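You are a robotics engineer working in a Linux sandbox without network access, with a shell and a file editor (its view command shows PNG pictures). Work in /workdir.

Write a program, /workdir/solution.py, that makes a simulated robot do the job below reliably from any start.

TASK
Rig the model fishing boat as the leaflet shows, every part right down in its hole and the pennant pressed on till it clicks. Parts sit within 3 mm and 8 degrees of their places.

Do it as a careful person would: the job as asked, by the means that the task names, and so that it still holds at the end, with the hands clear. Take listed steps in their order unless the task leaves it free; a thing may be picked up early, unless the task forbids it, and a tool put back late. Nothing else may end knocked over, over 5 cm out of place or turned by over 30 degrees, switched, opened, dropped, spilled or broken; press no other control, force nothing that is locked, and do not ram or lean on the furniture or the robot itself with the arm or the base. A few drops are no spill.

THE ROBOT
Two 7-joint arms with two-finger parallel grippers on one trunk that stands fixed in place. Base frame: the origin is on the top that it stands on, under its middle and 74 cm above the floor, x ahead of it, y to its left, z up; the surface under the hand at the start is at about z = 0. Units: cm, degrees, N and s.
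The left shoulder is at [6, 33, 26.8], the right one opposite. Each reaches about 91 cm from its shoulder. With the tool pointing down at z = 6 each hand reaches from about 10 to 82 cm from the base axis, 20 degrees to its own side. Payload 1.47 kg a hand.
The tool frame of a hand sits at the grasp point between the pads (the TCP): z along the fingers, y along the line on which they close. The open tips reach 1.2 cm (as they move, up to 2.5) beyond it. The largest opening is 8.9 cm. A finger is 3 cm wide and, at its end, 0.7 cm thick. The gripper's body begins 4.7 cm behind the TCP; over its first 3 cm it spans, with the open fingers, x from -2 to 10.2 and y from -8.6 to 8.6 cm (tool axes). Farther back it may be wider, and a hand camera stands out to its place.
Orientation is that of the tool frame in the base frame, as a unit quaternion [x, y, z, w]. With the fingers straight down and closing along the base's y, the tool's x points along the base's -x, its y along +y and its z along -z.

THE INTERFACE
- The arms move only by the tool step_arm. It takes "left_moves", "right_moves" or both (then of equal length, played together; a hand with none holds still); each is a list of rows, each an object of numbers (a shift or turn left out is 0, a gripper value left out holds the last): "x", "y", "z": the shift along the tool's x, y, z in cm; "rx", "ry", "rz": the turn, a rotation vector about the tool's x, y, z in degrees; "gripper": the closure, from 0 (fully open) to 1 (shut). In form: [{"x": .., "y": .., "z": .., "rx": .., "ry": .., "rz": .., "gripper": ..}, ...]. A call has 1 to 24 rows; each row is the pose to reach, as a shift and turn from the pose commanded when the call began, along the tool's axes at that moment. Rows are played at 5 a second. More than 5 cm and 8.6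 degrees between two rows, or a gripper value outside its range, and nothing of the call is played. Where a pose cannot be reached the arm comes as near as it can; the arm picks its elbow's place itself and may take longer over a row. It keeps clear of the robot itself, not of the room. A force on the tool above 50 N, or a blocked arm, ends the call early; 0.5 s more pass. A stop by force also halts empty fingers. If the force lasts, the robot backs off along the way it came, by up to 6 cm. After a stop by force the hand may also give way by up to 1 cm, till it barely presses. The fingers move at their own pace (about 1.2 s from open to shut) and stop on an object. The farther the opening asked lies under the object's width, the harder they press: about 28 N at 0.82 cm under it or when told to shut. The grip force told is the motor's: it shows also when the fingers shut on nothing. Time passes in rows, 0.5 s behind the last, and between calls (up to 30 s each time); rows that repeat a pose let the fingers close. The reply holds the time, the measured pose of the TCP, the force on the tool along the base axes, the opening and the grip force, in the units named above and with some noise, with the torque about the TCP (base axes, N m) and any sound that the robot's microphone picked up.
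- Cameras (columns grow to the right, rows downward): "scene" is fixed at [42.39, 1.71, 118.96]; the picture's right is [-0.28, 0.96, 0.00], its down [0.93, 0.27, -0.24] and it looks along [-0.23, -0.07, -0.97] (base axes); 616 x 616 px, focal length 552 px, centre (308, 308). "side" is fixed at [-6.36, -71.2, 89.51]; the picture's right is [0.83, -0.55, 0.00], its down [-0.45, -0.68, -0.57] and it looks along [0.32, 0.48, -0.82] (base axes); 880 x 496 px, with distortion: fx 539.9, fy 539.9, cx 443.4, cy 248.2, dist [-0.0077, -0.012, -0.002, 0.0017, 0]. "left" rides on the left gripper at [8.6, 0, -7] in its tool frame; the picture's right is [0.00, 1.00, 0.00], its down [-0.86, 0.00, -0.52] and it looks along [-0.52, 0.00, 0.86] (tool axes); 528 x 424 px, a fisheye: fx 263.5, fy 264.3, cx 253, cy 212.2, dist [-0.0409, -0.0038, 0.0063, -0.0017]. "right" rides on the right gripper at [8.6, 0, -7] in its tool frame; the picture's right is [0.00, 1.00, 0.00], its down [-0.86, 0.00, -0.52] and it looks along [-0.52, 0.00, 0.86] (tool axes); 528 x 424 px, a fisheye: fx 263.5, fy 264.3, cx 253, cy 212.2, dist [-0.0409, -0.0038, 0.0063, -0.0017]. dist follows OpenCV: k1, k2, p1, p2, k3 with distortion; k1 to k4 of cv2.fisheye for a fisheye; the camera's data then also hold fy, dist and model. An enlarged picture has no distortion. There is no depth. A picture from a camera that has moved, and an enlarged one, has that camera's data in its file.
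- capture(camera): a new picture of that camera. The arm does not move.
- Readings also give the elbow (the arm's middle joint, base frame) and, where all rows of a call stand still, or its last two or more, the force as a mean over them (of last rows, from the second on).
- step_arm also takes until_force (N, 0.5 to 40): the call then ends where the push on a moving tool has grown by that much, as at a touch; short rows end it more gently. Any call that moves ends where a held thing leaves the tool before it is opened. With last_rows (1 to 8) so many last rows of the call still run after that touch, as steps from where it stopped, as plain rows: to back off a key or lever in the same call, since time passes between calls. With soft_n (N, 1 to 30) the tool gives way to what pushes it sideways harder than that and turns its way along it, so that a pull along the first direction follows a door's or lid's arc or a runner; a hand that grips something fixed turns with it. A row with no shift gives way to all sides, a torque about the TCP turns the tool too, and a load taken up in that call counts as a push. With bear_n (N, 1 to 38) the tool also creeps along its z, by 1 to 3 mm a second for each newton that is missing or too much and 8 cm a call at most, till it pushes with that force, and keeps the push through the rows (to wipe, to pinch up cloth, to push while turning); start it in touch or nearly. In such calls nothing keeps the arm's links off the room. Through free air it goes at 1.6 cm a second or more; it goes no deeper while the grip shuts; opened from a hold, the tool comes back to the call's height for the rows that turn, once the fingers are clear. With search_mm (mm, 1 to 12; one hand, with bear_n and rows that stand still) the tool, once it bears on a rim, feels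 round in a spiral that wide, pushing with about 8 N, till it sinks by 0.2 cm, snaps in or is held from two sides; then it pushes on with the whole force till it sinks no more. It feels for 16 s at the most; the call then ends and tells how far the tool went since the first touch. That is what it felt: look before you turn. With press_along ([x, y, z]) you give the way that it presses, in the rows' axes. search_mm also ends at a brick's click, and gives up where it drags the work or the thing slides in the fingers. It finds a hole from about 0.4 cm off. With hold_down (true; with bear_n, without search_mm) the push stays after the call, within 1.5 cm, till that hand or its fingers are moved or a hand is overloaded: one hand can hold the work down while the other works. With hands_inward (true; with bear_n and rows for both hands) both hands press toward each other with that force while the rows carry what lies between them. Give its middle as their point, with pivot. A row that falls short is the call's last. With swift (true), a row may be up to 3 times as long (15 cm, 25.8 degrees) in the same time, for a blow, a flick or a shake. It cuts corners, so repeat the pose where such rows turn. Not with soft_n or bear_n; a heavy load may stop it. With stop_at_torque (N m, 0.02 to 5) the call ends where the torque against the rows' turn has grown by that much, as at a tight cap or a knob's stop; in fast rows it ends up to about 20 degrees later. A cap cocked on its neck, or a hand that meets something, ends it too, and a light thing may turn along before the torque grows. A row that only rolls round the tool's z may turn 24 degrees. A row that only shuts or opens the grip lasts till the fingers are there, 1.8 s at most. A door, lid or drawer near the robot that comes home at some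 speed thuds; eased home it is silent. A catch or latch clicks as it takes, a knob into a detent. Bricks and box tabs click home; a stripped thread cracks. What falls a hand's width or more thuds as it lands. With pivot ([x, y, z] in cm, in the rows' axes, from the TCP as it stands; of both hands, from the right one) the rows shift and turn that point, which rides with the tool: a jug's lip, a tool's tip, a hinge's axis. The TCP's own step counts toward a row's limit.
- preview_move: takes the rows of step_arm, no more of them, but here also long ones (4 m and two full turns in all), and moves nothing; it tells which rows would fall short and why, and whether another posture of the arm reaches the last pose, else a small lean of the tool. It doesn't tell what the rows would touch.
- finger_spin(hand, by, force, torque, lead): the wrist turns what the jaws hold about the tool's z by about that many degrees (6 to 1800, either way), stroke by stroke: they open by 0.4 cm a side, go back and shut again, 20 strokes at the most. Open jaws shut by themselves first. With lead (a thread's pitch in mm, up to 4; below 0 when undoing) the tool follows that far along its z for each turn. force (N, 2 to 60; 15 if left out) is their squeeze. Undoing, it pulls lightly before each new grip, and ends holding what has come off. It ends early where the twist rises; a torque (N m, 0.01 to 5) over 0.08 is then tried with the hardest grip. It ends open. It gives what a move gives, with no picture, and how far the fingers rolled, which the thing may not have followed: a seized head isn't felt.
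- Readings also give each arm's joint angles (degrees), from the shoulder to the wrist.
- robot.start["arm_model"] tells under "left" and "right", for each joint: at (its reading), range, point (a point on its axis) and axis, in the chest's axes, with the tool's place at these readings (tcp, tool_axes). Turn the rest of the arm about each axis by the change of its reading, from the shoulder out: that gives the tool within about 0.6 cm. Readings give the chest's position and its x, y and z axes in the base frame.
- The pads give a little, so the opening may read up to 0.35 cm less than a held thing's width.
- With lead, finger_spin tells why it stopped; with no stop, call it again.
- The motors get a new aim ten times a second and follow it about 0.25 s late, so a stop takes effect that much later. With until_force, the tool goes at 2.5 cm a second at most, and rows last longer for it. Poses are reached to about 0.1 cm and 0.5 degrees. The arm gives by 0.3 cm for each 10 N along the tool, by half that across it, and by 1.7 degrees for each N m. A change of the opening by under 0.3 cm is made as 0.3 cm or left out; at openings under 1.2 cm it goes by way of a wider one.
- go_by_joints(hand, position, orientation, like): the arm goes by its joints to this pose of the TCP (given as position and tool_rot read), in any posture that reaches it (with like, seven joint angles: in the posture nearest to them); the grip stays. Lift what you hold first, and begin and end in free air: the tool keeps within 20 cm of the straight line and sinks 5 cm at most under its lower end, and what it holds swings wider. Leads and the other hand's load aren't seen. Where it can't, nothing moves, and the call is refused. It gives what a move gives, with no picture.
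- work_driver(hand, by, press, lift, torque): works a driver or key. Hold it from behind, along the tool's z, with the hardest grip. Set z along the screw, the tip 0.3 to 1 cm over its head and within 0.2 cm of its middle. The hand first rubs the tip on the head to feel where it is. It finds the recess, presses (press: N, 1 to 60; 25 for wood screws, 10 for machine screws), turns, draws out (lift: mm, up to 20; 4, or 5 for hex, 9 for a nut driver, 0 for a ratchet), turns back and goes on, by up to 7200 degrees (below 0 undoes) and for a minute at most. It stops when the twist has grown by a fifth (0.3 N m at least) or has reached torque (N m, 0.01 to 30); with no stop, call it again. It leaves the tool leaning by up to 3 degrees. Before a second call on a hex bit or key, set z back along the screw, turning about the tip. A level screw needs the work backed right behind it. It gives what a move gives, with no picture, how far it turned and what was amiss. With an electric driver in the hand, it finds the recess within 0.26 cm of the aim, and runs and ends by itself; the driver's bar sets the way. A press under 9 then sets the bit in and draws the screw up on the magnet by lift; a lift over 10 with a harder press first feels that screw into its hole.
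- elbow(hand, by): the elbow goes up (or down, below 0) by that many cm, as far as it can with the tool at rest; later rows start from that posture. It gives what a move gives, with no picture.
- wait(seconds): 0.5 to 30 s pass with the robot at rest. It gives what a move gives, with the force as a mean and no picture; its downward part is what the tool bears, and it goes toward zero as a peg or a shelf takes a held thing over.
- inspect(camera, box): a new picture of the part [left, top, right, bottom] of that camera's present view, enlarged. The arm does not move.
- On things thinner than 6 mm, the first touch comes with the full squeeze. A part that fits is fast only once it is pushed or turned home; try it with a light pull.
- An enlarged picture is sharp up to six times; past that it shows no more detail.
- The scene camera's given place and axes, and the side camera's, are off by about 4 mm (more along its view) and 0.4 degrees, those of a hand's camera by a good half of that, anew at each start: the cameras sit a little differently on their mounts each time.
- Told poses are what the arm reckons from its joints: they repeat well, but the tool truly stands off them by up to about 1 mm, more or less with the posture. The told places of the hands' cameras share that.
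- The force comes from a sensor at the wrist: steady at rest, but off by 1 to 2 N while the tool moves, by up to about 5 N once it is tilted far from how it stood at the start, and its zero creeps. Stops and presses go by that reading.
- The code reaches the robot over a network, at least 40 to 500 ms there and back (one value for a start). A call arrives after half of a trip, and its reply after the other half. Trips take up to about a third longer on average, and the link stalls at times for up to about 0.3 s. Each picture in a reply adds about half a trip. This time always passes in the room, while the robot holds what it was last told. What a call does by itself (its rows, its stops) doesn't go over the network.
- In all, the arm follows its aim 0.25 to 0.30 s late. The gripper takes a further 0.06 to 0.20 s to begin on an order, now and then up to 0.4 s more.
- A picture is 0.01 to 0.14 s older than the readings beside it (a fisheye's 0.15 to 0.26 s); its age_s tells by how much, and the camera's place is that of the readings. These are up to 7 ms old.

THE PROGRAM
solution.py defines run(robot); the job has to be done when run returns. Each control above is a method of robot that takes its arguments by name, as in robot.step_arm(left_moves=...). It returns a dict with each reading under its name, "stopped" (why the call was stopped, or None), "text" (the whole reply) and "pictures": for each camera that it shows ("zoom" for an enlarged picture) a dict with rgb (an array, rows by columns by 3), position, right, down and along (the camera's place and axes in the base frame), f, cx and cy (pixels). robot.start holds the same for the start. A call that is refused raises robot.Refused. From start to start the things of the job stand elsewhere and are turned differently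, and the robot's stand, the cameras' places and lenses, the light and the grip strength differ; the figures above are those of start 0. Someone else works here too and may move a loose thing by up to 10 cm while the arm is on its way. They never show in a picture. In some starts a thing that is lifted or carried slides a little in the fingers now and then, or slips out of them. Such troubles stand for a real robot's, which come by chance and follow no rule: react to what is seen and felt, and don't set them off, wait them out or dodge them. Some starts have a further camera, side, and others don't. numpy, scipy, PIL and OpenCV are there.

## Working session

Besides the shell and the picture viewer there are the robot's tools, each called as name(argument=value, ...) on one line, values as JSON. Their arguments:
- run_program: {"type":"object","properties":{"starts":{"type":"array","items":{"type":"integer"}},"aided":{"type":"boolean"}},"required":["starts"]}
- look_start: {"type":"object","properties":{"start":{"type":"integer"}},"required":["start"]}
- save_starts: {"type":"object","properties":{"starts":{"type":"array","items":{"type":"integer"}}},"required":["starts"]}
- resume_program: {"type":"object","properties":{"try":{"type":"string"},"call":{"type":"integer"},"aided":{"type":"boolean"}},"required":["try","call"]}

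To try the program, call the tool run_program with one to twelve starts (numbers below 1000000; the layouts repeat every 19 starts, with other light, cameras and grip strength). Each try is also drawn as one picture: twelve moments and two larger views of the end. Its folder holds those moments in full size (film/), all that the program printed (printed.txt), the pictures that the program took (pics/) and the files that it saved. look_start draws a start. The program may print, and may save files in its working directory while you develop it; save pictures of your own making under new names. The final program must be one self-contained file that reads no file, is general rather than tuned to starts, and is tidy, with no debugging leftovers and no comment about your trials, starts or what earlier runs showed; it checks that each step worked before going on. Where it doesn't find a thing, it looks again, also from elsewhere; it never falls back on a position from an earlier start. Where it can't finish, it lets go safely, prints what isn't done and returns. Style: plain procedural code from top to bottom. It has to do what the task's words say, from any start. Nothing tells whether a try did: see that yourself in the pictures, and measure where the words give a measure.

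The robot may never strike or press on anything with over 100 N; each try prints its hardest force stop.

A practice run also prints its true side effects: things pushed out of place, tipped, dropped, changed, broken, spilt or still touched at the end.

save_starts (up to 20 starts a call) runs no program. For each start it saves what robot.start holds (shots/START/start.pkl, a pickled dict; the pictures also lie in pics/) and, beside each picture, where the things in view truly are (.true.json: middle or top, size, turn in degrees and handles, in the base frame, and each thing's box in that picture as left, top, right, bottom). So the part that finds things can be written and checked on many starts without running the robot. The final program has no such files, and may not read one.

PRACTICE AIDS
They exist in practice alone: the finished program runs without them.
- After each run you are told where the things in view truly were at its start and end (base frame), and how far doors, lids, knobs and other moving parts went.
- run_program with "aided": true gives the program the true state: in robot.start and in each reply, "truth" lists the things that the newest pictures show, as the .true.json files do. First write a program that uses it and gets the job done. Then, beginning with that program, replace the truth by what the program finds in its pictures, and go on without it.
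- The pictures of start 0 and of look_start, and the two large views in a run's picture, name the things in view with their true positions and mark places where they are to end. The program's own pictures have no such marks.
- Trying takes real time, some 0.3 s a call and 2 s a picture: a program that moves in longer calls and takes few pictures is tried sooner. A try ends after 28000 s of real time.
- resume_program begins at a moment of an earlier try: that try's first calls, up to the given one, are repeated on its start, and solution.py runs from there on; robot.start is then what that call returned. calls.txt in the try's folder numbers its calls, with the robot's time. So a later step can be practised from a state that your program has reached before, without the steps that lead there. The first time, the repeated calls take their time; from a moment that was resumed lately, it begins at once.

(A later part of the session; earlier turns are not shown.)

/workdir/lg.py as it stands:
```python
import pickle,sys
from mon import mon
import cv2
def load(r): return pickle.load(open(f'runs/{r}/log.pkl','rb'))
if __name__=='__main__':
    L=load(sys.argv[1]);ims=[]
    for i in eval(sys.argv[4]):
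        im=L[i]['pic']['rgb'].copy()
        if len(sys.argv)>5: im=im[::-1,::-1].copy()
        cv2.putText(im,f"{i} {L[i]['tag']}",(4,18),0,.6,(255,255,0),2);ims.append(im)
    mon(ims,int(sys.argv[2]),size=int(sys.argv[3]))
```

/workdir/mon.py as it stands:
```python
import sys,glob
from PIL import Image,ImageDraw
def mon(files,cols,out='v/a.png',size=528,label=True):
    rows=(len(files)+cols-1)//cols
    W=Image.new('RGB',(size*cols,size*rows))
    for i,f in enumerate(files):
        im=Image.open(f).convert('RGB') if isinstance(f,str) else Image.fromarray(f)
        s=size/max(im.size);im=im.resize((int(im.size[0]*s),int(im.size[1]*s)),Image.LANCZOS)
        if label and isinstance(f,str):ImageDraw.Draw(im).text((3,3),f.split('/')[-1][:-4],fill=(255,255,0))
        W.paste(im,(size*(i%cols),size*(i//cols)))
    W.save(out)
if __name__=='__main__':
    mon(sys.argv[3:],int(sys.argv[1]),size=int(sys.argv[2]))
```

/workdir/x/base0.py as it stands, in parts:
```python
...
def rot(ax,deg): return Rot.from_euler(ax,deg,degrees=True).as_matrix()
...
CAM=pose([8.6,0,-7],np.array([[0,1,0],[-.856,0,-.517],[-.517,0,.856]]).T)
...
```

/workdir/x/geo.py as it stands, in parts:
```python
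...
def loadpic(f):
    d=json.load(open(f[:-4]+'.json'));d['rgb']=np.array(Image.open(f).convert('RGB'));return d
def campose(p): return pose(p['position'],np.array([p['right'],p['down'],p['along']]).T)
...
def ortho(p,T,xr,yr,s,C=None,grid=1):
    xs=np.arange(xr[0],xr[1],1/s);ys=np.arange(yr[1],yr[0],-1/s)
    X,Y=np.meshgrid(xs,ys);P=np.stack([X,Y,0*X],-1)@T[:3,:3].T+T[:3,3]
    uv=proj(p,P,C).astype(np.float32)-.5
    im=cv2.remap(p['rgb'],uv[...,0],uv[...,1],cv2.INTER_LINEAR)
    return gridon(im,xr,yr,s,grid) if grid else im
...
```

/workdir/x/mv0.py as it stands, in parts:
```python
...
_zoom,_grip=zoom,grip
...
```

View /workdir/v/a.png

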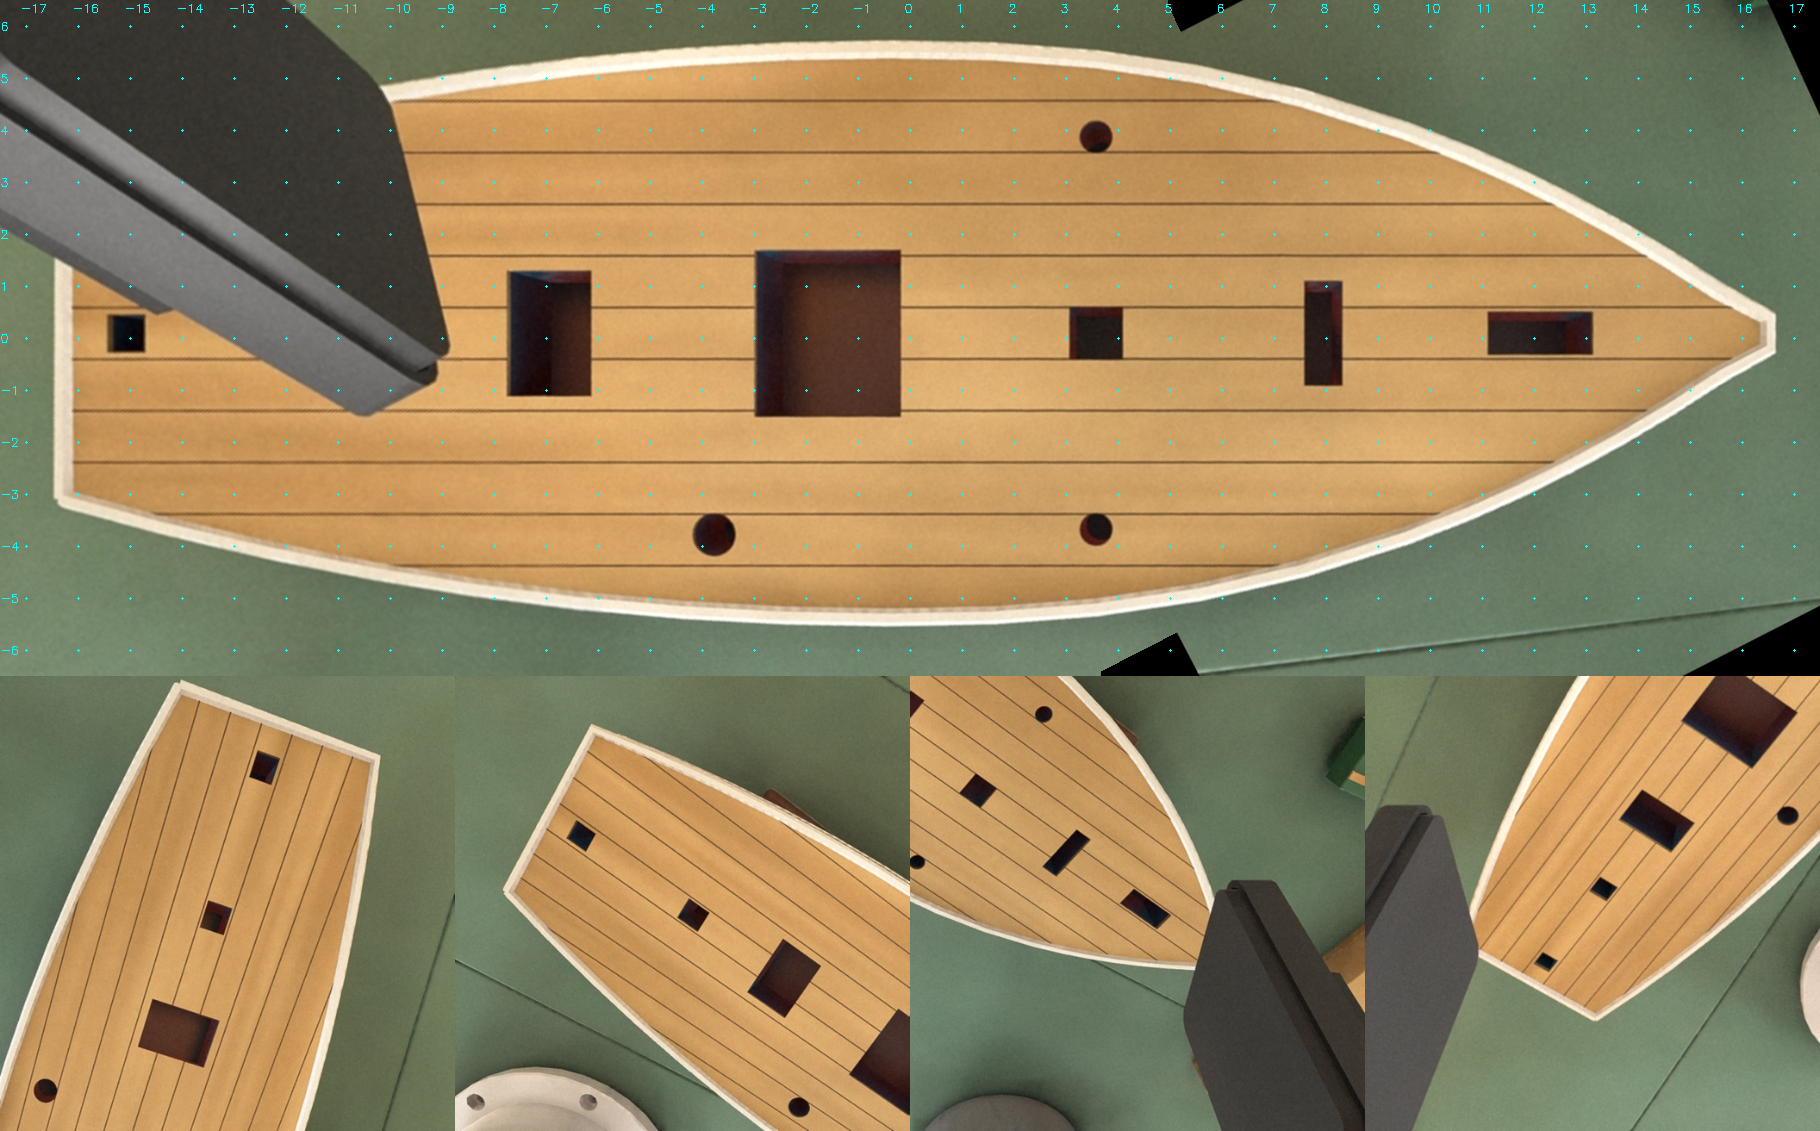

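```bash
cd /workdir; mkdir -p src; cat > src/a_geometry.py <<'E'
import numpy as np
import cv2
from scipy import ndimage
from scipy.spatial import ConvexHull, cKDTree
from scipy.spatial.transform import Rotation

# ---------------------------------------------------------------- poses (4 x 4, cm)

EX, EY, EZ = np.eye(3)


def pose(point=(0, 0, 0), axes=np.eye(3)):
    T = np.eye(4)
    T[:3, :3] = axes
    T[:3, 3] = point
    return T


def turn(axis, degrees):
    return cv2.Rodrigues(np.asarray(axis, float) * np.radians(degrees))[0]


def turn_vector(axes):
    return Rotation.from_matrix(axes).as_rotvec(degrees=True)


def turn_angle(axes):
    return np.degrees(np.arccos(np.clip((np.trace(axes[:3, :3]) - 1) / 2, -1, 1)))


def inverse(T):
    return pose(-T[:3, 3] @ T[:3, :3], T[:3, :3].T)


def apply(T, points):
    return np.asarray(points) @ T[:3, :3].T + T[:3, 3]


def shifted(T, shift):
    return pose(T[:3, 3] + shift, T[:3, :3])


def twist(change):
    """The pose for a shift (cm) and a rotation vector (radians)."""
    return pose(change[:3], cv2.Rodrigues(np.array(change[3:], float))[0])


def unit(v):
    return v / (np.linalg.norm(v, axis=-1, keepdims=True) + 1e-12)


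def heading(T):
    return np.degrees(np.arctan2(T[1, 0], T[0, 0]))


def blend(A, B, share):
    """The pose at that share of the straight way from A to B."""
    return pose(A[:3, 3] + (B[:3, 3] - A[:3, 3]) * share,
                A[:3, :3] @ turn(turn_vector(A[:3, :3].T @ B[:3, :3]), share))


# ---------------------------------------------------------------- shapes made of convex solids


def span(size):
    return (-size / 2, size / 2) if np.isscalar(size) else size


def box(x, y, z, bevel=0.0):
    """Corners of a box; each side is a length about zero or a (low, high) pair."""
    corners = np.array([(a, b, c) for a in span(x) for b in span(y) for c in span(z)], float)
    if not bevel:
        return corners
    inward = np.sign(corners.mean(0) - corners) * bevel
    return np.vstack([corners + inward * (1 - axis) for axis in np.eye(3)])


def lathe(profile, at=(0, 0, 0), axes=np.eye(3), sides=20):
    """Corners of a round solid from (radius, height) pairs."""
    angles = np.arange(sides) * 2 * np.pi / sides
    rings = [(r * np.cos(a), r * np.sin(a), z) for r, z in profile for a in angles]
    return apply(pose(at, axes), rings)


def rod(start, end, radius, sides=12):
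    along = unit(np.subtract(end, start))
    across = unit(np.cross(along, EY if abs(along[1]) < 0.9 else EX))
    axes = np.array([across, np.cross(along, across), along]).T
    length = np.linalg.norm(np.subtract(end, start))
    return lathe([(radius, 0), (radius, length)], start, axes, sides)


def plate(outline, thickness):
    """Corners of a flat solid from its outline in x and z."""
    return np.array([(x, y, z) for x, z in outline for y in span(thickness)], float)


def peg(x, y, length, at=(0, 0, 0)):
    """A square peg with a tapered end; a negative length points down."""
    shaft = box(x, y, (0, length - 0.2 * np.sign(length)))
    return np.vstack([shaft, box(x - 0.2, y - 0.2, (length, length))[::2]]) + at


def shape(*solids):
    """Join (colour, corners) pairs into one shape with its edges and face planes."""
    corners, planes, first_plane, ends, normals, owner = [], [], [], [], [], []
    for number, (_, points) in enumerate(solids):
        skin = ConvexHull(points)
        faces = skin.equations
        for i, (triangle, neighbours) in enumerate(zip(skin.simplices, skin.neighbors)):
            for k, j in enumerate(neighbours):
                if i < j and faces[i, :3] @ faces[j, :3] < 0.99999:
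                    ends.append(np.delete(triangle, k) + len(corners))
                    normals.append((faces[i, :3], faces[j, :3]))
                    owner.append(number)
        first_plane.append(len(planes))
        planes.extend(np.unique(np.round(faces, 5), axis=0))
        corners.extend(points)
    return dict(solids=solids, corners=np.array(corners), planes=np.array(planes),
                first_plane=first_plane, ends=np.array(ends), normals=np.array(normals),
                owner=np.array(owner), colours=np.array([colour for colour, _ in solids]))


def ray_hits(body, eye, targets):
    """For each ray and solid: the share of the way to the target at which it enters, or inf."""
    planes = body["planes"]
    slope = (targets - eye) @ planes[:, :3].T + 1e-12
    share = -(planes[:, :3] @ eye + planes[:, 3]) / slope
    enter = np.maximum.reduceat(np.where(slope < 0, share, 0), body["first_plane"], axis=1)
    leave = np.minimum.reduceat(np.where(slope > 0, share, np.inf), body["first_plane"], axis=1)
    return np.where(enter < leave, enter, np.inf)


E
cat > x/vis0.py <<'E'
exec(open('src/a_geometry.py').read())
from x.geo import loadpic,campose,proj,ortho,gridon,Image,glob,pickle,rot
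from scipy.optimize import least_squares
def outline(body,M,pic,others=(),step=4):
    """M body->camera"""
    eye=inverse(M)[:3,3];V=body['corners'];e=body['ends']
    side=np.einsum('ekj,ej->ek',body['normals'],eye-V[e[:,0]])
    Q=apply(M,V)
    k=np.flatnonzero((side[:,0]*side[:,1]<0)&(Q[e,2].min(1)>2))
    uv=Q[:,:2]/Q[:,2:]*pic['f']+[pic['cx'],pic['cy']]
    d=uv[e[k,1]]-uv[e[k,0]];L=np.linalg.norm(d,axis=1);cum=np.cumsum(L)
    s=np.arange(step/2,cum[-1],step);i=np.searchsorted(cum,s);t=1-(cum[i]-s)/L[i];ek=k[i]
    X=V[e[ek,0]]*(1-t[:,None])+V[e[ek,1]]*t[:,None]
    q=apply(M,X);u=q[:,:2]/q[:,2:]*pic['f']+[pic['cx'],pic['cy']]
    ok=(u>4).all(1)&(u<523).all(1)
    X,q,u,t,ek=X[ok],q[ok],u[ok],t[ok],ek[ok]
    N=unit(np.cross(V[e[ek,1]]-V[e[ek,0]],X-eye));N*=np.sign((N*body['normals'][ek].sum(1)).sum(1))[:,None]
    n=unit((N@M[:3,:3].T)[:,:2]);px=q[:,2:]/pic['f']
    own=body['owner'][ek]
    hi=ray_hits(body,eye,X-N*px*1.5);ho=ray_hits(body,eye,X+N*px*2)
    ok=(hi.argmin(1)==own)&np.isfinite(hi.min(1))&~(np.isfinite(ho.min(1))&(body['colours'][ho.argmin(1)]==body['colours'][own]))&(ho.min(1)>.97)
    for b,Mo in others:
        Ti=inverse(Mo)@M
        for sg in(-3,3): ok&=ray_hits(b,apply(Ti,eye),apply(Ti,X+sg*N*px)).min(1)>.99
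    return dict(e=e[ek][ok],t=t[ok],u=u[ok],n=n[ok],own=own[ok])
def measure(pic,o,R):
    if 'g' not in pic:
        im=cv2.GaussianBlur(pic['rgb'].astype(np.float32),(0,0),.9)
        pic['g']=[cv2.Sobel(im,-1,1,0)/8,cv2.Sobel(im,-1,0,1)/8]
    s=np.arange(-R-1,R+2.);P=(o['u'][:,None]+o['n'][:,None]*s[None,:,None]-.5).astype(np.float32)
    gx,gy=[cv2.remap(g,P[...,0],P[...,1],cv2.INTER_LINEAR) for g in pic['g']]
    nx,ny=o['n'][:,0,None,None],o['n'][:,1,None,None]
    gn=np.linalg.norm(gx*nx+gy*ny,axis=2);gt=np.linalg.norm(gx*ny-gy*nx,axis=2)
    a,b,c=gn[:,:-2],gn[:,1:-1],gn[:,2:]
    w=np.maximum(0,b-2*gt[:,1:-1]);w=w/(w+10)*(b>a)*(b>=c)*np.exp(-(s[1:-1]/R)**2)
    j=w.argmax(1);i=np.arange(len(j))
    d=s[1:-1][j]+(.5*(a-c)/(a-2*b+c-1e-9))[i,j].clip(-1,1)
    return o['u']+o['n']*d[:,None],w[i,j]
def bundle(par,sig,scene,radii=(14,8,5,3,2)):
    """par: dict name->array; sig: prior sigma for the free ones; scene(par)-> list of (pic,solids,M,others)"""
    par={k:np.array(v,float) for k,v in par.items()};p0={k:v.copy() for k,v in par.items()}
    keys=list(sig);sg=np.concatenate([np.broadcast_to(sig[k],par[k].shape).ravel() for k in keys])
    def un(x):
        o=dict(p0);i=0
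        for k in keys: n=p0[k].size;o[k]=p0[k]+(x[i:i+n]*sg[i:i+n]).reshape(p0[k].shape);i+=n
        return {k:(float(v) if v.ndim==0 else v) for k,v in o.items()}
    x=np.zeros(len(sg))
    for R in radii:
        obs=[];cache={}
        for pic,so,M,ot in scene(un(x)):
            if id(so) not in cache:cache[id(so)]=shape(*so)
            o=outline(cache[id(so)],M,pic,ot)
            keep=~np.char.startswith(cache[id(so)]['colours'][o['own']],'_');o={k:v[keep] for k,v in o.items()}
            if len(o['u']): o['m'],o['w']=measure(pic,o,R)
            obs.append(o)
        def res(x):
            r=[x]
            for (pic,so,M,ot),o in zip(scene(un(x)),obs):
                if not len(o['u']):continue
                V=np.vstack([p for _,p in so]);q=apply(M,V[o['e'][:,0]]*(1-o['t'][:,None])+V[o['e'][:,1]]*o['t'][:,None])
                d=((q[:,:2]/q[:,2:]*pic['f']+[pic['cx'],pic['cy']]-o['m'])*o['n']).sum(1)
                c=R/4
                r.append(np.sign(d)*np.sqrt(o['w']*np.log1p((d/c)**2))*.7)
            return np.concatenate(r)
        sol=least_squares(res,x,max_nfev=6,diff_step=None);x=sol.x
    print('n',len(sol.fun),'rms',np.sqrt(np.mean(sol.fun[len(x):]**2)).round(3))
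    return un(x)
def draw(items,crop=False,size=528):
    ims={}
    for pic,so,M,ot in items:
        im,us=ims.setdefault(id(pic),(cv2.resize(pic['rgb'],None,fx=2,fy=2,interpolation=cv2.INTER_CUBIC),[]))
        for u in outline(shape(*so),M,pic,ot,3)['u']: cv2.circle(im,tuple((u*2).astype(int).tolist()),1,(0,255,255),-1);us.append(u*2)
    out=[]
    for im,us in ims.values():
        if crop and len(us):
            us=np.array(us);c=(us.min(0)+us.max(0))/2;r=min(528,int(np.ptp(us,axis=0).max()/2+25));c=np.clip(c,r,1056-r).astype(int)
            im=im[c[1]-r:c[1]+r,c[0]-r:c[0]+r]
        out.append(im[::-1,::-1].copy())
    return out
def cam(pic,c):
    C=campose(pic);C[:3,:3]=Rotation.from_matrix(C[:3,:3]).as_matrix();return C@twist(c)
E
cat > t.py <<'E'
from x.vis0 import *
from lg import load
from mon import mon
L=load('006_start15')[:24];H=pose([22.9,19.7,8],rot('z',-97))
par=dict(x=[-15.2,-10.8,-7.05,-1.7,3.5,7.85,12.05],lx=[.72,.82,1.6,2.8,1,.72,2],ly=[.72,.82,2.4,3.2,1,2,.82],c=[[-3.9,-3.9,.4],[3.5,3.8,.31],[3.5,-3.8,.31]],H=np.zeros(6),left=np.zeros(6),right=np.zeros(6),d=np.zeros((8,3)),
 w=[3.3,4.15,4.85,5.3,5.55,5.6,5.45,4.95,4.0,2.6,.35],rail=[.3,.15],ends=[-16.55,16.55])
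XS=[-16.5,-13.2,-9.9,-6.6,-3.3,0,3.3,6.6,9.9,13.2,16.5]
def scene(p):
    so=[('hole',box((x-a/2,x+a/2),b,(-.002,0))) for x,a,b in zip(p['x'],p['lx'],p['ly'])]+[('hole',lathe([(r,-.002),(r,0)],(x,y,0))) for x,y,r in p['c']]
    return [(l['pic'],so,inverse(shifted(cam(l['pic'],p[l['h']]),p['d'][i//3]))@H@twist(p['H']),()) for i,l in enumerate(L)]
cs=[.2,.2,.2,.004,.004,.004]
p=bundle(par,dict(x=.1,left=cs,right=cs,H=[.05,.05,.03,.001,.001,.006]),scene,(25,15,10,6))
p=bundle(p,dict(x=.1,lx=.05,ly=.05,c=.1,left=cs,right=cs,H=[.05,.05,.03,.001,.001,.006],d=.03),scene,(6,4,3,2))
for k,v in p.items():print(k,v)
pickle.dump(p,open('x/cal15.pkl','wb'))
E
time python3 t.py
```

```text
n 4734 rms 0.362
n 4829 rms 0.219
x [-15.251 -10.864  -7.073  -1.692   3.49    7.875  12.06 ]
lx [0.72  0.817 1.618 2.82  1.024 0.722 2.017]
ly [0.717 0.801 2.417 3.214 1.025 2.018 0.803]
c [[-3.887 -3.885  0.412]
 [ 3.49   3.785  0.312]
 [ 3.491 -3.786  0.311]]
H [-0.023 -0.052 -0.034 -0.001 -0.001  0.013]
left [ 0.053  0.32   0.219 -0.004  0.006 -0.013]
right [ 0.021 -0.044 -0.053 -0.001  0.003 -0.012]
d [[-0.028  0.026  0.017]
 [-0.041  0.017  0.033]
 [-0.019 -0.    -0.006]
 [-0.067 -0.03  -0.032]
 [ 0.    -0.046  0.013]
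 [ 0.093 -0.015 -0.006]
 [ 0.013  0.014 -0.004]
 [ 0.049  0.036 -0.009]]
w [3.3  4.15 4.85 5.3  5.55 5.6  5.45 4.95 4.   2.6  0.35]
rail [0.3  0.15]
ends [-16.55  16.55]
real	0m19.055s
user	0m22.728s
sys	0m0.488s
```

```bash
cd /workdir; python3 - <<'E'
s=open('t.py').read()
s=s.replace("x=[-15.2,-10.8,-7.05,-1.7,3.5,7.85,12.05],lx=[.72,.82,1.6,2.8,1,.72,2],ly=[.72,.82,2.4,3.2,1,2,.82],c=[[-3.9,-3.9,.4]","x=[-15.3,-10.9,-7.1,-1.7,3.5,7.9,12.1],lx=[.72,.82,1.62,2.82,1.02,.72,2.02],ly=[.72,.82,2.42,3.22,1.02,2.02,.82],c=[[-3.9,-3.9,.41]")
s=s[:s.index('p=bundle')]+"""p=bundle(par,dict(left=cs,right=cs,H=[.03,.03,.02,.001,.001,.004],d=.03),scene,(25,15,10,6,3,2))
for k in('left','right','H','d'):print(k,p[k].ravel())
pickle.dump(p,open('x/cal15.pkl','wb'))
"""
exec(s)
E
cat > x/fit_small.py <<'E'
from x.vis0 import *
from lg import load
from mon import mon
L=load('006_start15');cal=pickle.load(open('x/cal15.pkl','rb'))
def tip(w): return np.sqrt(5.5**2-(w/2-.89)**2)-3.0
def fingers(f,w):
    t=tip(w);so=[];h=w/2+f[0]
    for s in(1,-1):
        def rr(a,z0,z1,c,y0,y1): return plate([(-a,z0),(a,z0),(a,z1-c),(a-.3*c,z1-.3*c),(a-c,z1),(-a+c,z1),(-a+.3*c,z1-.3*c),(-a,z1-c)],(s*(h+y0),s*(h+y1)))
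        so+=[('black',rr(f[1],t-3.7,t-f[2],.35,0,f[3])),('black',rr(f[4],t-3.9,t+f[5],.4,f[3],f[6])),('black',rr(f[7],t-4.2,t-f[8],.7,f[6],f[9])),('_b',box(3.1,(s*(h+.1),s*(h+2.0)),(t-7,t-3.7)))]
    return so
def dh(a): return [('red',box(a[0],a[1],(a[2],a[3]),a[4])),('white',box(a[5],a[6],(0,a[2]+.1),a[7])),('white',peg(a[8],a[9],-a[10]))]+[('navy',rod((x,-a[6]/2-.02,a[12]),(x,a[6]/2+.02,a[12]),a[13])) for x in(a[11],-a[11])]
def hc(a): return [('green',box(a[0],a[1],(0,a[2]),a[3])),('green',peg(a[4],a[5],-a[6]))]+[('wood',box((x-a[8]/2,x+a[8]/2),a[9],(a[2]-.02,a[2]+a[10]))) for x in(a[7],-a[7])]
def ck(a): return [('brown',lathe([(a[0],0),(a[1],.7),(a[2],1.2),(a[1],1.7),(a[0],a[3])])),('brown',lathe([(a[4],0),(a[4],-a[5]+.2),(a[4]-.1,-a[5])]))]+[('black',lathe([(a[6],z-a[7]),(a[6],z+a[7])])) for z in(a[8],a[9])]
def wl(a): return [('black',box(a[0],a[1],(0,a[2]),.04)),('black',peg(a[3],a[4],-a[5]))]+[('black',box(a[6],(s*a[7],s*a[8]),(.2,a[9]),.06)) for s in(1,-1)]+[('gold',lathe([(a[10],0),(a[11],s*a[7])],(0,0,a[12]),turn(EX,90),12)) for s in (1,-1)]
def til(a): return [('brown',box(a[0],(s*a[2]/2,s*a[0]/2),(0,a[1]))) for s in(1,-1)]+[('brown',box((s*a[2]/2,s*a[0]/2),a[0],(0,a[1]))) for s in(1,-1)]+[('brown',box((.5,a[3]),a[4],(a[5],a[6]),a[7]))]
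M=dict(dh=dh,hc=hc,ck=ck,wl=wl,til=til)
par=dict(f=[0,1.45,.08,.13,1.55,0,.7,.8,.7,1.35],dh=[3.6,4,2.2,2.6,.08,3.2,3.6,.06,1.5,2.3,1.2,.7,1.3,.3],hc=[3.6,4,1.4,.07,2.7,3.1,1,1,.4,4.04,.03],ck=[.8,.9,.92,2.4,.35,1.2,.93,.1,.55,1.85],wl=[1.4,3.6,.4,.6,1.9,1.2,1.1,1.25,1.55,1.9,.42,.52,1.25],til=[1.8,1.3,.82,5,.6,.1,1.2,.1],left=cal['left'],right=cal['right'])
ids=[i for i in range(24,59) if not L[i]['tag'].endswith('top') and i not in(35,36,37)]
G=dict(dh=pose([0,0,1.6],np.diag([-1,1,-1.])@rot('z',90)),hc=pose([0,0,1.7],np.diag([-1,1,-1.])@rot('z',90)),ck=pose([0,0,2],np.diag([-1,1,-1.])),wl=pose([0,0,2],np.diag([-1,1,-1.])@rot('z',90)),til=pose([2.05,0,2.6],np.diag([-1,1,-1.])))
WID=dict(dh=3.55,hc=3.57,ck=1.82,wl=1.39,til=1.78)
sig=dict(f=.1,right=[.15,.15,.15,.003,.003,.003],left=[.02,.02,.02,.002,.002,.005])
for k in M: par['g'+k]=np.zeros(6);sig['g'+k]=[.2,.2,.2,.05,.05,.02];sig[k]=.06;par['w'+k]=WID[k];sig['w'+k]=.03
for i in ids:
    k='d%d'%((i-24)%7);par[k]=np.zeros(3);sig[k]=.05
def scene(p):
    out=[];so={k:M[k](p[k]) for k in M};fs={k:fingers(p['f'],p['w'+k]) for k in M}
    for i in ids:
        l=L[i];k=l['tag'].split('_')[0]
        C=inverse(cam(l['pic'],p[l['h']]))@(shifted(l['right'],p['d%d'%((i-24)%7)]) if l['h']=='left' else l['right'])
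        P=C@G[k]@twist(p['g'+k])
        out+=[(l['pic'],so[k],P,[(FS[k],C)]),(l['pic'],fs[k],C,[(PS[k],P)])]
    return out
FS={k:shape(*fingers(par['f'],WID[k])) for k in M};PS={k:shape(*M[k](par[k])) for k in M}
if __name__=='__main__':
    p=bundle(par,{k:v for k,v in sig.items() if k[0] in 'glr'},scene,(20,12))
    p=bundle(p,sig,scene,(10,6,4,3))
    for k,v in p.items():print(k,np.round(v,3))
    pickle.dump(p,open('x/small15.pkl','wb'))
    d=draw(scene(p),True);mon([d[ids.index(i)] for i in (25,29,30,32,33,39,44,46,48,51,54,55)],6,size=330)
E
export OMP_NUM_THREADS=1; time python3 -m x.fit_small
```

```text
n 4781 rms 0.247
left [ 0.109  0.31   0.092 -0.004  0.003 -0.003]
right [ 0.101 -0.063 -0.179 -0.001  0.    -0.002]
H [-0.028 -0.03  -0.004 -0.001 -0.001  0.002]
d [-0.043  0.023  0.024 -0.035  0.013  0.033 -0.02  -0.013 -0.003 -0.062 -0.029 -0.034  0.014 -0.047  0.013  0.077 -0.034 -0.01   0.043  0.009 -0.007  0.053  0.046 -0.007]
n 12427 rms 0.373
n 12558 rms 0.388
f [-0.047  1.471  0.014  0.199  1.601  0.106  0.698  0.803  0.685  1.397]
dh [3.644 4.019 2.21  2.596 0.1   3.206 3.548 0.051 1.612 2.371 1.195 0.7   1.304 0.303]
hc [3.62  3.982 1.361 0.02  2.808 3.176 0.988 1.05  0.407 4.05  0.004]
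ck [0.794 0.885 0.936 2.402 0.401 1.198 0.943 0.09  0.545 1.843]
wl [1.407 3.589 0.382 0.703 2.001 1.204 1.18  1.238 1.551 1.893 0.483 0.596 1.131]
til [ 1.81   1.282  0.824  4.99   0.582 -0.007  1.1    0.138]
left [ 0.12   0.315  0.095 -0.     0.005  0.001]
right [ 0.215 -0.042 -0.147  0.002 -0.007  0.001]
gdh [-0.02   0.019 -0.079  0.002  0.001 -0.006]
wdh 3.519
ghc [ 0.017  0.029 -0.106  0.019 -0.008 -0.01 ]
whc 3.553
gck [-0.021  0.035 -0.152  0.032  0.007 -0.005]
wck 1.788
gwl [-0.004 -0.11  -0.215 -0.001 -0.013  0.001]
wwl 1.383
gtil [ 0.059  0.014 -0.07  -0.001 -0.009  0.006]
wtil 1.821
d1 [-0.005 -0.025 -0.001]
d2 [-0.01  -0.024  0.004]
d3 [ 0.008 -0.028  0.   ]
d4 [ 0.001 -0.022 -0.005]
d5 [-0.008  0.065 -0.001]
d6 [0. 0. 0.]
real	0m56.217s
user	0m55.325s
sys	0m0.821s
```

View /workdir/v/a.png

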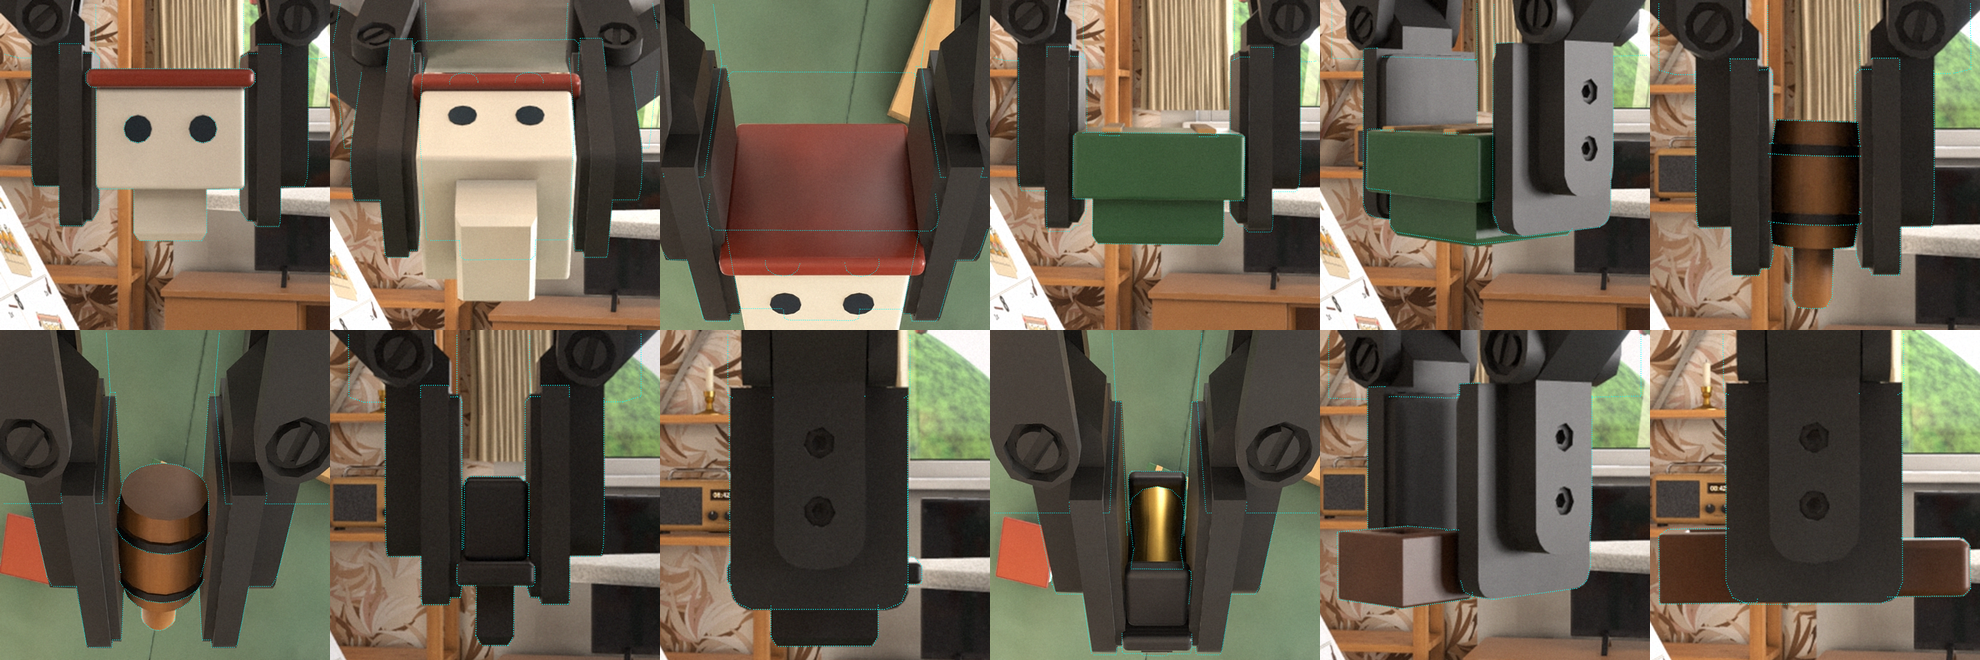

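```bash
cd /workdir; cat > t.py <<'E'
from x.vis0 import *
cal=pickle.load(open('x/cal15.pkl','rb'))
K=pose([38.3,58.4,2.4],rot('z',-71))
def o(n,T,xr,yr,s):
    p=loadpic(f'runs/007_start15/pics/{n:03d}_zoom.png')
    return ortho(p,T@pose((0,0,0),rot('x',90)),xr,yr,s,cam(p,cal['left']))
def cat(l):
    h=max(i.shape[0] for i in l);return np.hstack([np.pad(i,((0,h-i.shape[0]),(0,4),(0,0))) for i in l])
F=pose([13.1,-16.5,2.4],rot('z',-101))
r1=cat([o(48,K@pose((0,8.5,0)),(-7,8.5),(-1,20.5),28),o(72,K@pose((0,3,0)),(-8,8),(-1,15.5),36),o(85,K@pose((0,-2.5,0)),(-2,8.5),(-1,14.5),38),o(82,K@pose((0,-8.3,0)),(1,8),(-1,8),66)])
r2=cat([o(121,F,(-3,3),(-.5,2.5),90),o(108,pose([36,-6,26],rot('z',10)),(-6,12),(-3,30),13),o(96,pose([36,-6,26],rot('z',10)),(-10,10),(-3,20),19),o(103,pose([36,-6,26],rot('z',10)),(-8,8),(-3,20),19),o(73,K@pose((0,3,0)),(-4,4),(-1,5),54)])
w=max(r1.shape[1],r2.shape[1])
Image.fromarray(np.vstack([np.pad(r,((0,0),(0,w-r.shape[1]),(0,0))) for r in(r1,r2)])).save('v/a.png')
E
python3 t.py
```

```text
(no output)
```

View /workdir/v/a.png

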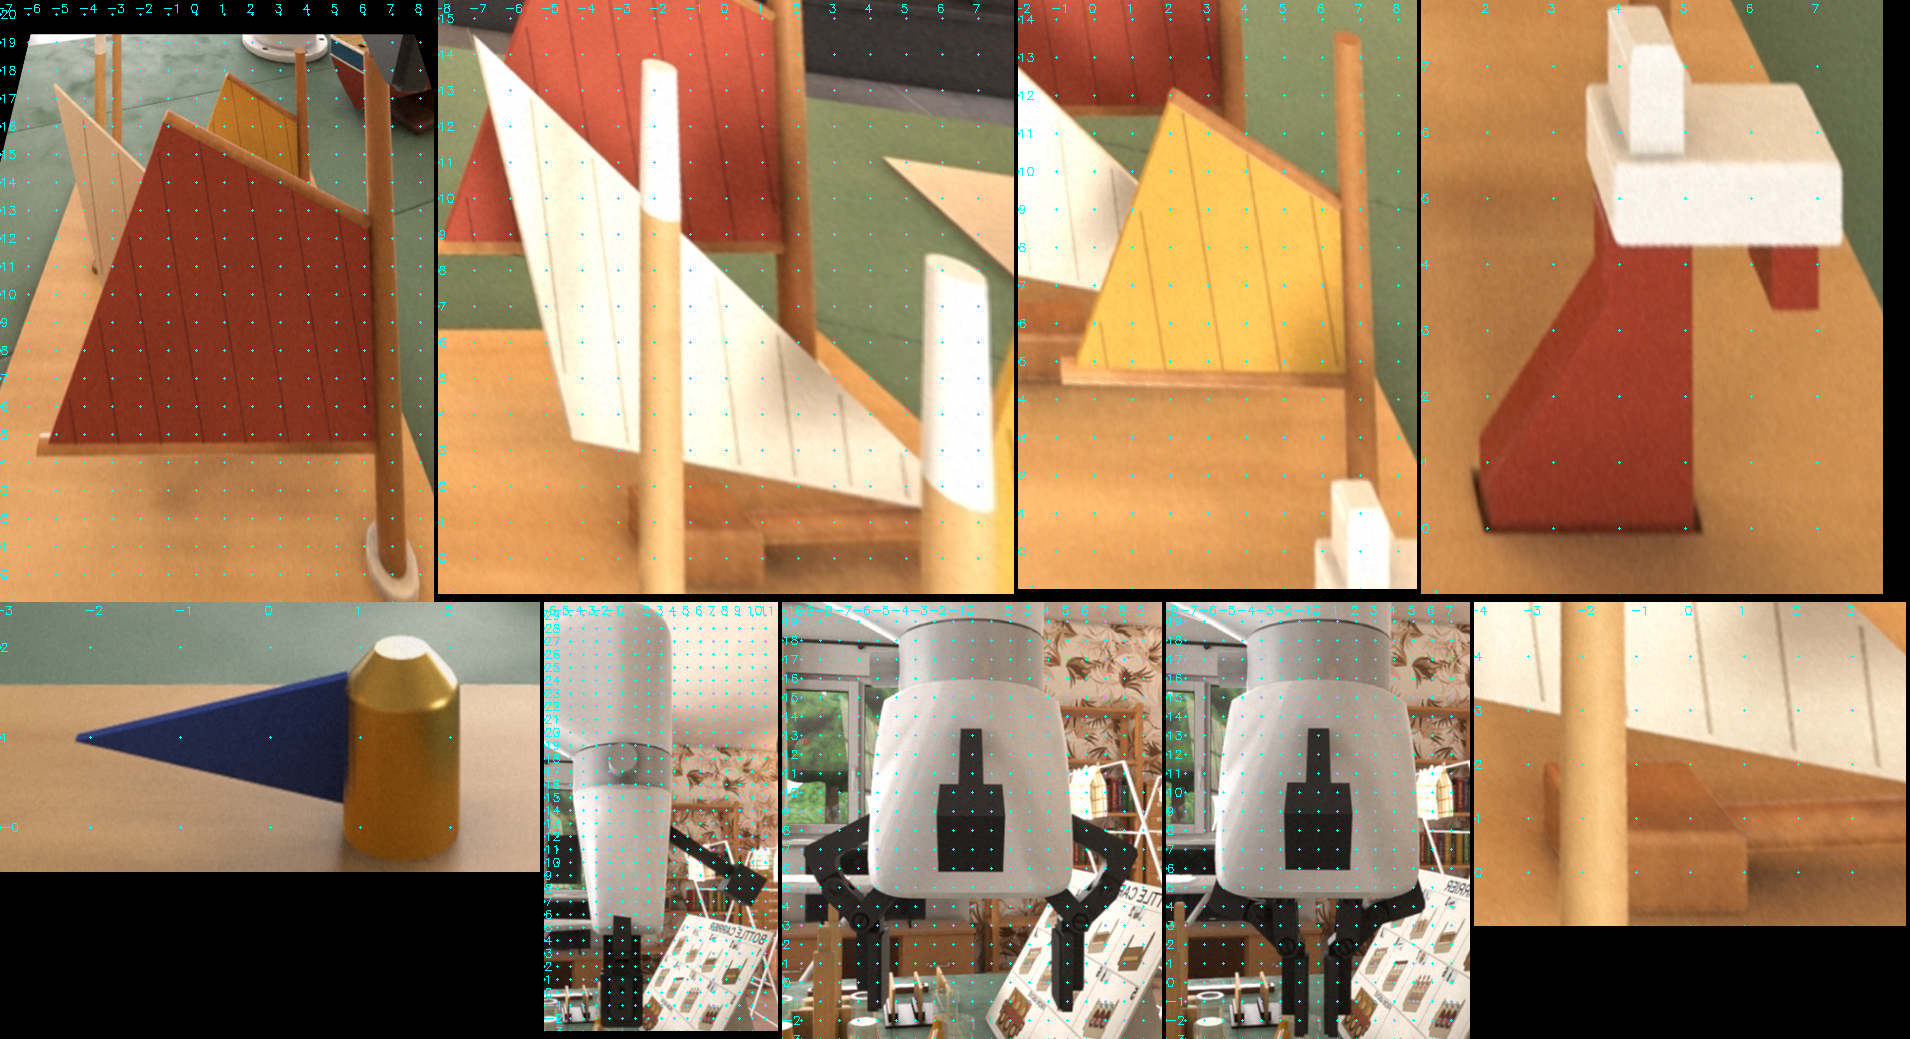

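```bash
cd /workdir; cat > x/fit_big.py <<'E'
from x.vis0 import *
from mon import mon
from x.fit_small import fingers
import sys
cal=pickle.load(open('x/cal15.pkl','rb'))
K=pose([38.3,58.4,2.4],rot('z',-71));F=pose([13.1,-16.5,2.4],rot('z',-101))
def gaff(a): return [('white',lathe([(a[0],0),(a[0],a[1]-.08),(a[0]-.08,a[1])])),('brown',lathe([(a[2],.1),(a[3],a[4])])),('brown',rod((0,0,a[5]),(a[6],0,a[7]),a[8])),('brown',rod((0,0,a[9]),(a[10],0,a[11]),a[12])),('red',plate([(0,a[5]),(a[13],a[7]),(a[14],a[11]),(0,a[9])],a[15]))]
def main(a): return gaff(a)+[('brown',lathe([(a[16],17),(a[16],a[17]-.2),(a[16]-.1,a[17])]))]
def jib(a): return [('brown',box(a[0],a[1],(0,a[2]),.06)),('brown',rod((0,0,a[3]),(a[4],0,a[5]),a[6])),('white',plate([a[7:9],a[9:11],a[11:13]],a[13]))]
def rud(a): return [('white',box((a[0],a[1]),a[2],(0,a[3]),.07)),('white',peg(a[4],a[4],a[5],(a[6],0,1))),('red',peg(.7,.7,-a[7])),('red',box((a[8],a[9]),a[10],(-4.8,.1))),('red',plate([(a[8],a[11]),(a[12],a[13]),(a[12],-4.8),(a[9],-4.8),(a[9],a[11])],a[10]))]
def pol(a): return [('wood',lathe([(a[0],0),(a[0],a[1])])),('wood',lathe([(a[2],0),(a[3],a[4])])),('white',lathe([(a[5],a[4]),(a[6],a[7])]))]
def pen(a): return [('gold',lathe([(a[0],0),(a[0],a[1]),(a[2],a[3])])),('blue',plate([(a[4],a[5]),(-.5,a[6]),(-.5,a[7])],a[8]))]
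def rack(a): return [('wood',box(a[0],a[1],(-2.4,0)))]
D=dict(main=(main,[.85,.4,.5,.5,18.3,4.95,-12.55,4.95,.25,12.5,-7.5,16.5,.22,-12.1,-7.5,.3,.3,19.5],K@pose((7,8.5,0),rot('y',-2)),[10,15,26,27,28,39,40,41,48,49,50,60,62,72,86]),
miz=(gaff,[.75,.4,.4,.4,13.5,4.5,-7.85,4.9,.25,9.2,-4.5,12,.22,-7.4,-4.5,.3],K@pose((7,-2.5,0),rot('y',-2)),[8,22,24,37,65,72,75,83,85]),
jib=(jib,[3,1.4,1.2,.8,8,1.1,.35,-3.5,3.3,-6.3,14.5,7.4,1.2,.3],K@pose((-.7,3,0)),[10,11,24,25,37,38,63,64,72,73,85,86]),
rud=(rud,[-2.75,.65,1.2,1.2,.8,1.5,-2.1,1.2,-2.75,-1.45,.7,-1,-4.6,-3.9],K@pose((6.55,-8,4.8)),[7,21,22,36,66,75,82,8]),
pol=(pol,[.55,.3,.4,.4,14,.4,.4,16.5],K@pose((-6,-8,0)),[9,23,65,76,84,7,75]),
pen=(pen,[.65,1.5,.3,1.9,-3.55,1,.25,1.7,.2],F@pose((1.45,0,0)),[121,125,130]))
FS=shape(*fingers([-.05,1.5,0,.2,1.6,.1,.7,.8,.7,1.4],8.87));CAM=pose([8.6,0,-7],np.array([[0,1,0],[-.856,0,-.517],[-.517,0,.856]]).T)
ims=[]
for k in sys.argv[1:]:
    fn,a,T,ns=D[k];pics=[loadpic(f'runs/007_start15/pics/{n:03d}_zoom.png') for n in ns]
    grp=np.unique([np.round(p['position'][0]/1.5) for p in pics],return_inverse=True)[1]
    def scene(p):
        so=fn(p['a']);return [(pc,so,inverse(shifted(cam(pc,cal['left']),p['d'][g]))@T@twist(p['T']),[(FS,inverse(CAM@twist(cal['left'])))]) for pc,g in zip(pics,grp)]
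    p=dict(a=a,T=np.zeros(6),d=np.zeros((grp.max()+1,3)));Ts=[.15,.15,.03 if k!='rud' else .2,.005,.005,.01]
    p=bundle(p,dict(T=Ts,d=.03),scene,(20,12))
    p=bundle(p,dict(T=Ts,d=.04,a=.15),scene,(16,10,6,4,3,2))
    print(k,p['a'],(inverse(K)@T@twist(p['T']))[:3,3],p['T'][3:],np.abs(p['d']).max())
    d=draw(scene(p),True);ims+=[d[i] for i in dict(main=(5,6,8),miz=(0,6),jib=(0,3,9),rud=(0,6),pol=(3,),pen=(0,))[k]]
mon(ims,6,size=330)
E
export OMP_NUM_THREADS=1; time python3 -m x.fit_big main miz jib rud pol pen
```

```text
n 4557 rms 0.34
n 4604 rms 0.351
main [  0.855   0.494   0.484   0.415  18.288   4.594 -12.512   5.012   0.239  12.279  -7.508  16.605   0.202 -12.191  -7.587   0.206   0.25   19.517] [7.062 8.413 0.015] [-0.004  0.    -0.004] 0.07008256756611318
n 2407 rms 0.331
n 2421 rms 0.347
miz [ 0.753  0.515  0.379  0.318 13.472  4.426 -7.772  4.759  0.108  8.968 -4.566 12.148  0.12  -7.536 -4.597  0.313] [ 7.069 -2.599  0.066] [-0.004  0.001 -0.007] 0.09831079233989497
n 4144 rms 0.294
n 4265 rms 0.242
jib [ 3.113  1.361  1.329  0.678  8.196  1.045  0.29  -3.564  3.318 -6.212 14.424  7.619  1.147  0.221] [-0.741  2.924  0.04 ] [-0.005 -0.    -0.002] 0.08502134041652329
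n 1476 rms 0.343
n 1505 rms 0.274
rud [-2.806  0.599  1.203  1.224  0.812  1.694 -2.106  1.348 -2.784 -1.516  0.554 -1.213 -4.572 -4.008] [ 6.579 -8.047  4.602] [-0.001  0.001 -0.004] 0.05722602362157978
n 1196 rms 0.303
n 1184 rms 0.241
pol [ 0.538  0.405  0.4    0.341 13.988  0.335  0.285 16.489] [-5.942 -8.021 -0.011] [-0.002 -0.003 -0.007] 0.05110669959643939
n 712 rms 0.278
n 730 rms 0.236
pen [ 0.642  1.576  0.307  2.002 -3.603  0.99   0.28   1.724  0.167] [ 63.883 -48.909  -0.001] [-0.     0.002  0.   ] 0.020587391019924323
real	0m36.360s
user	0m35.826s
sys	0m0.375s
```

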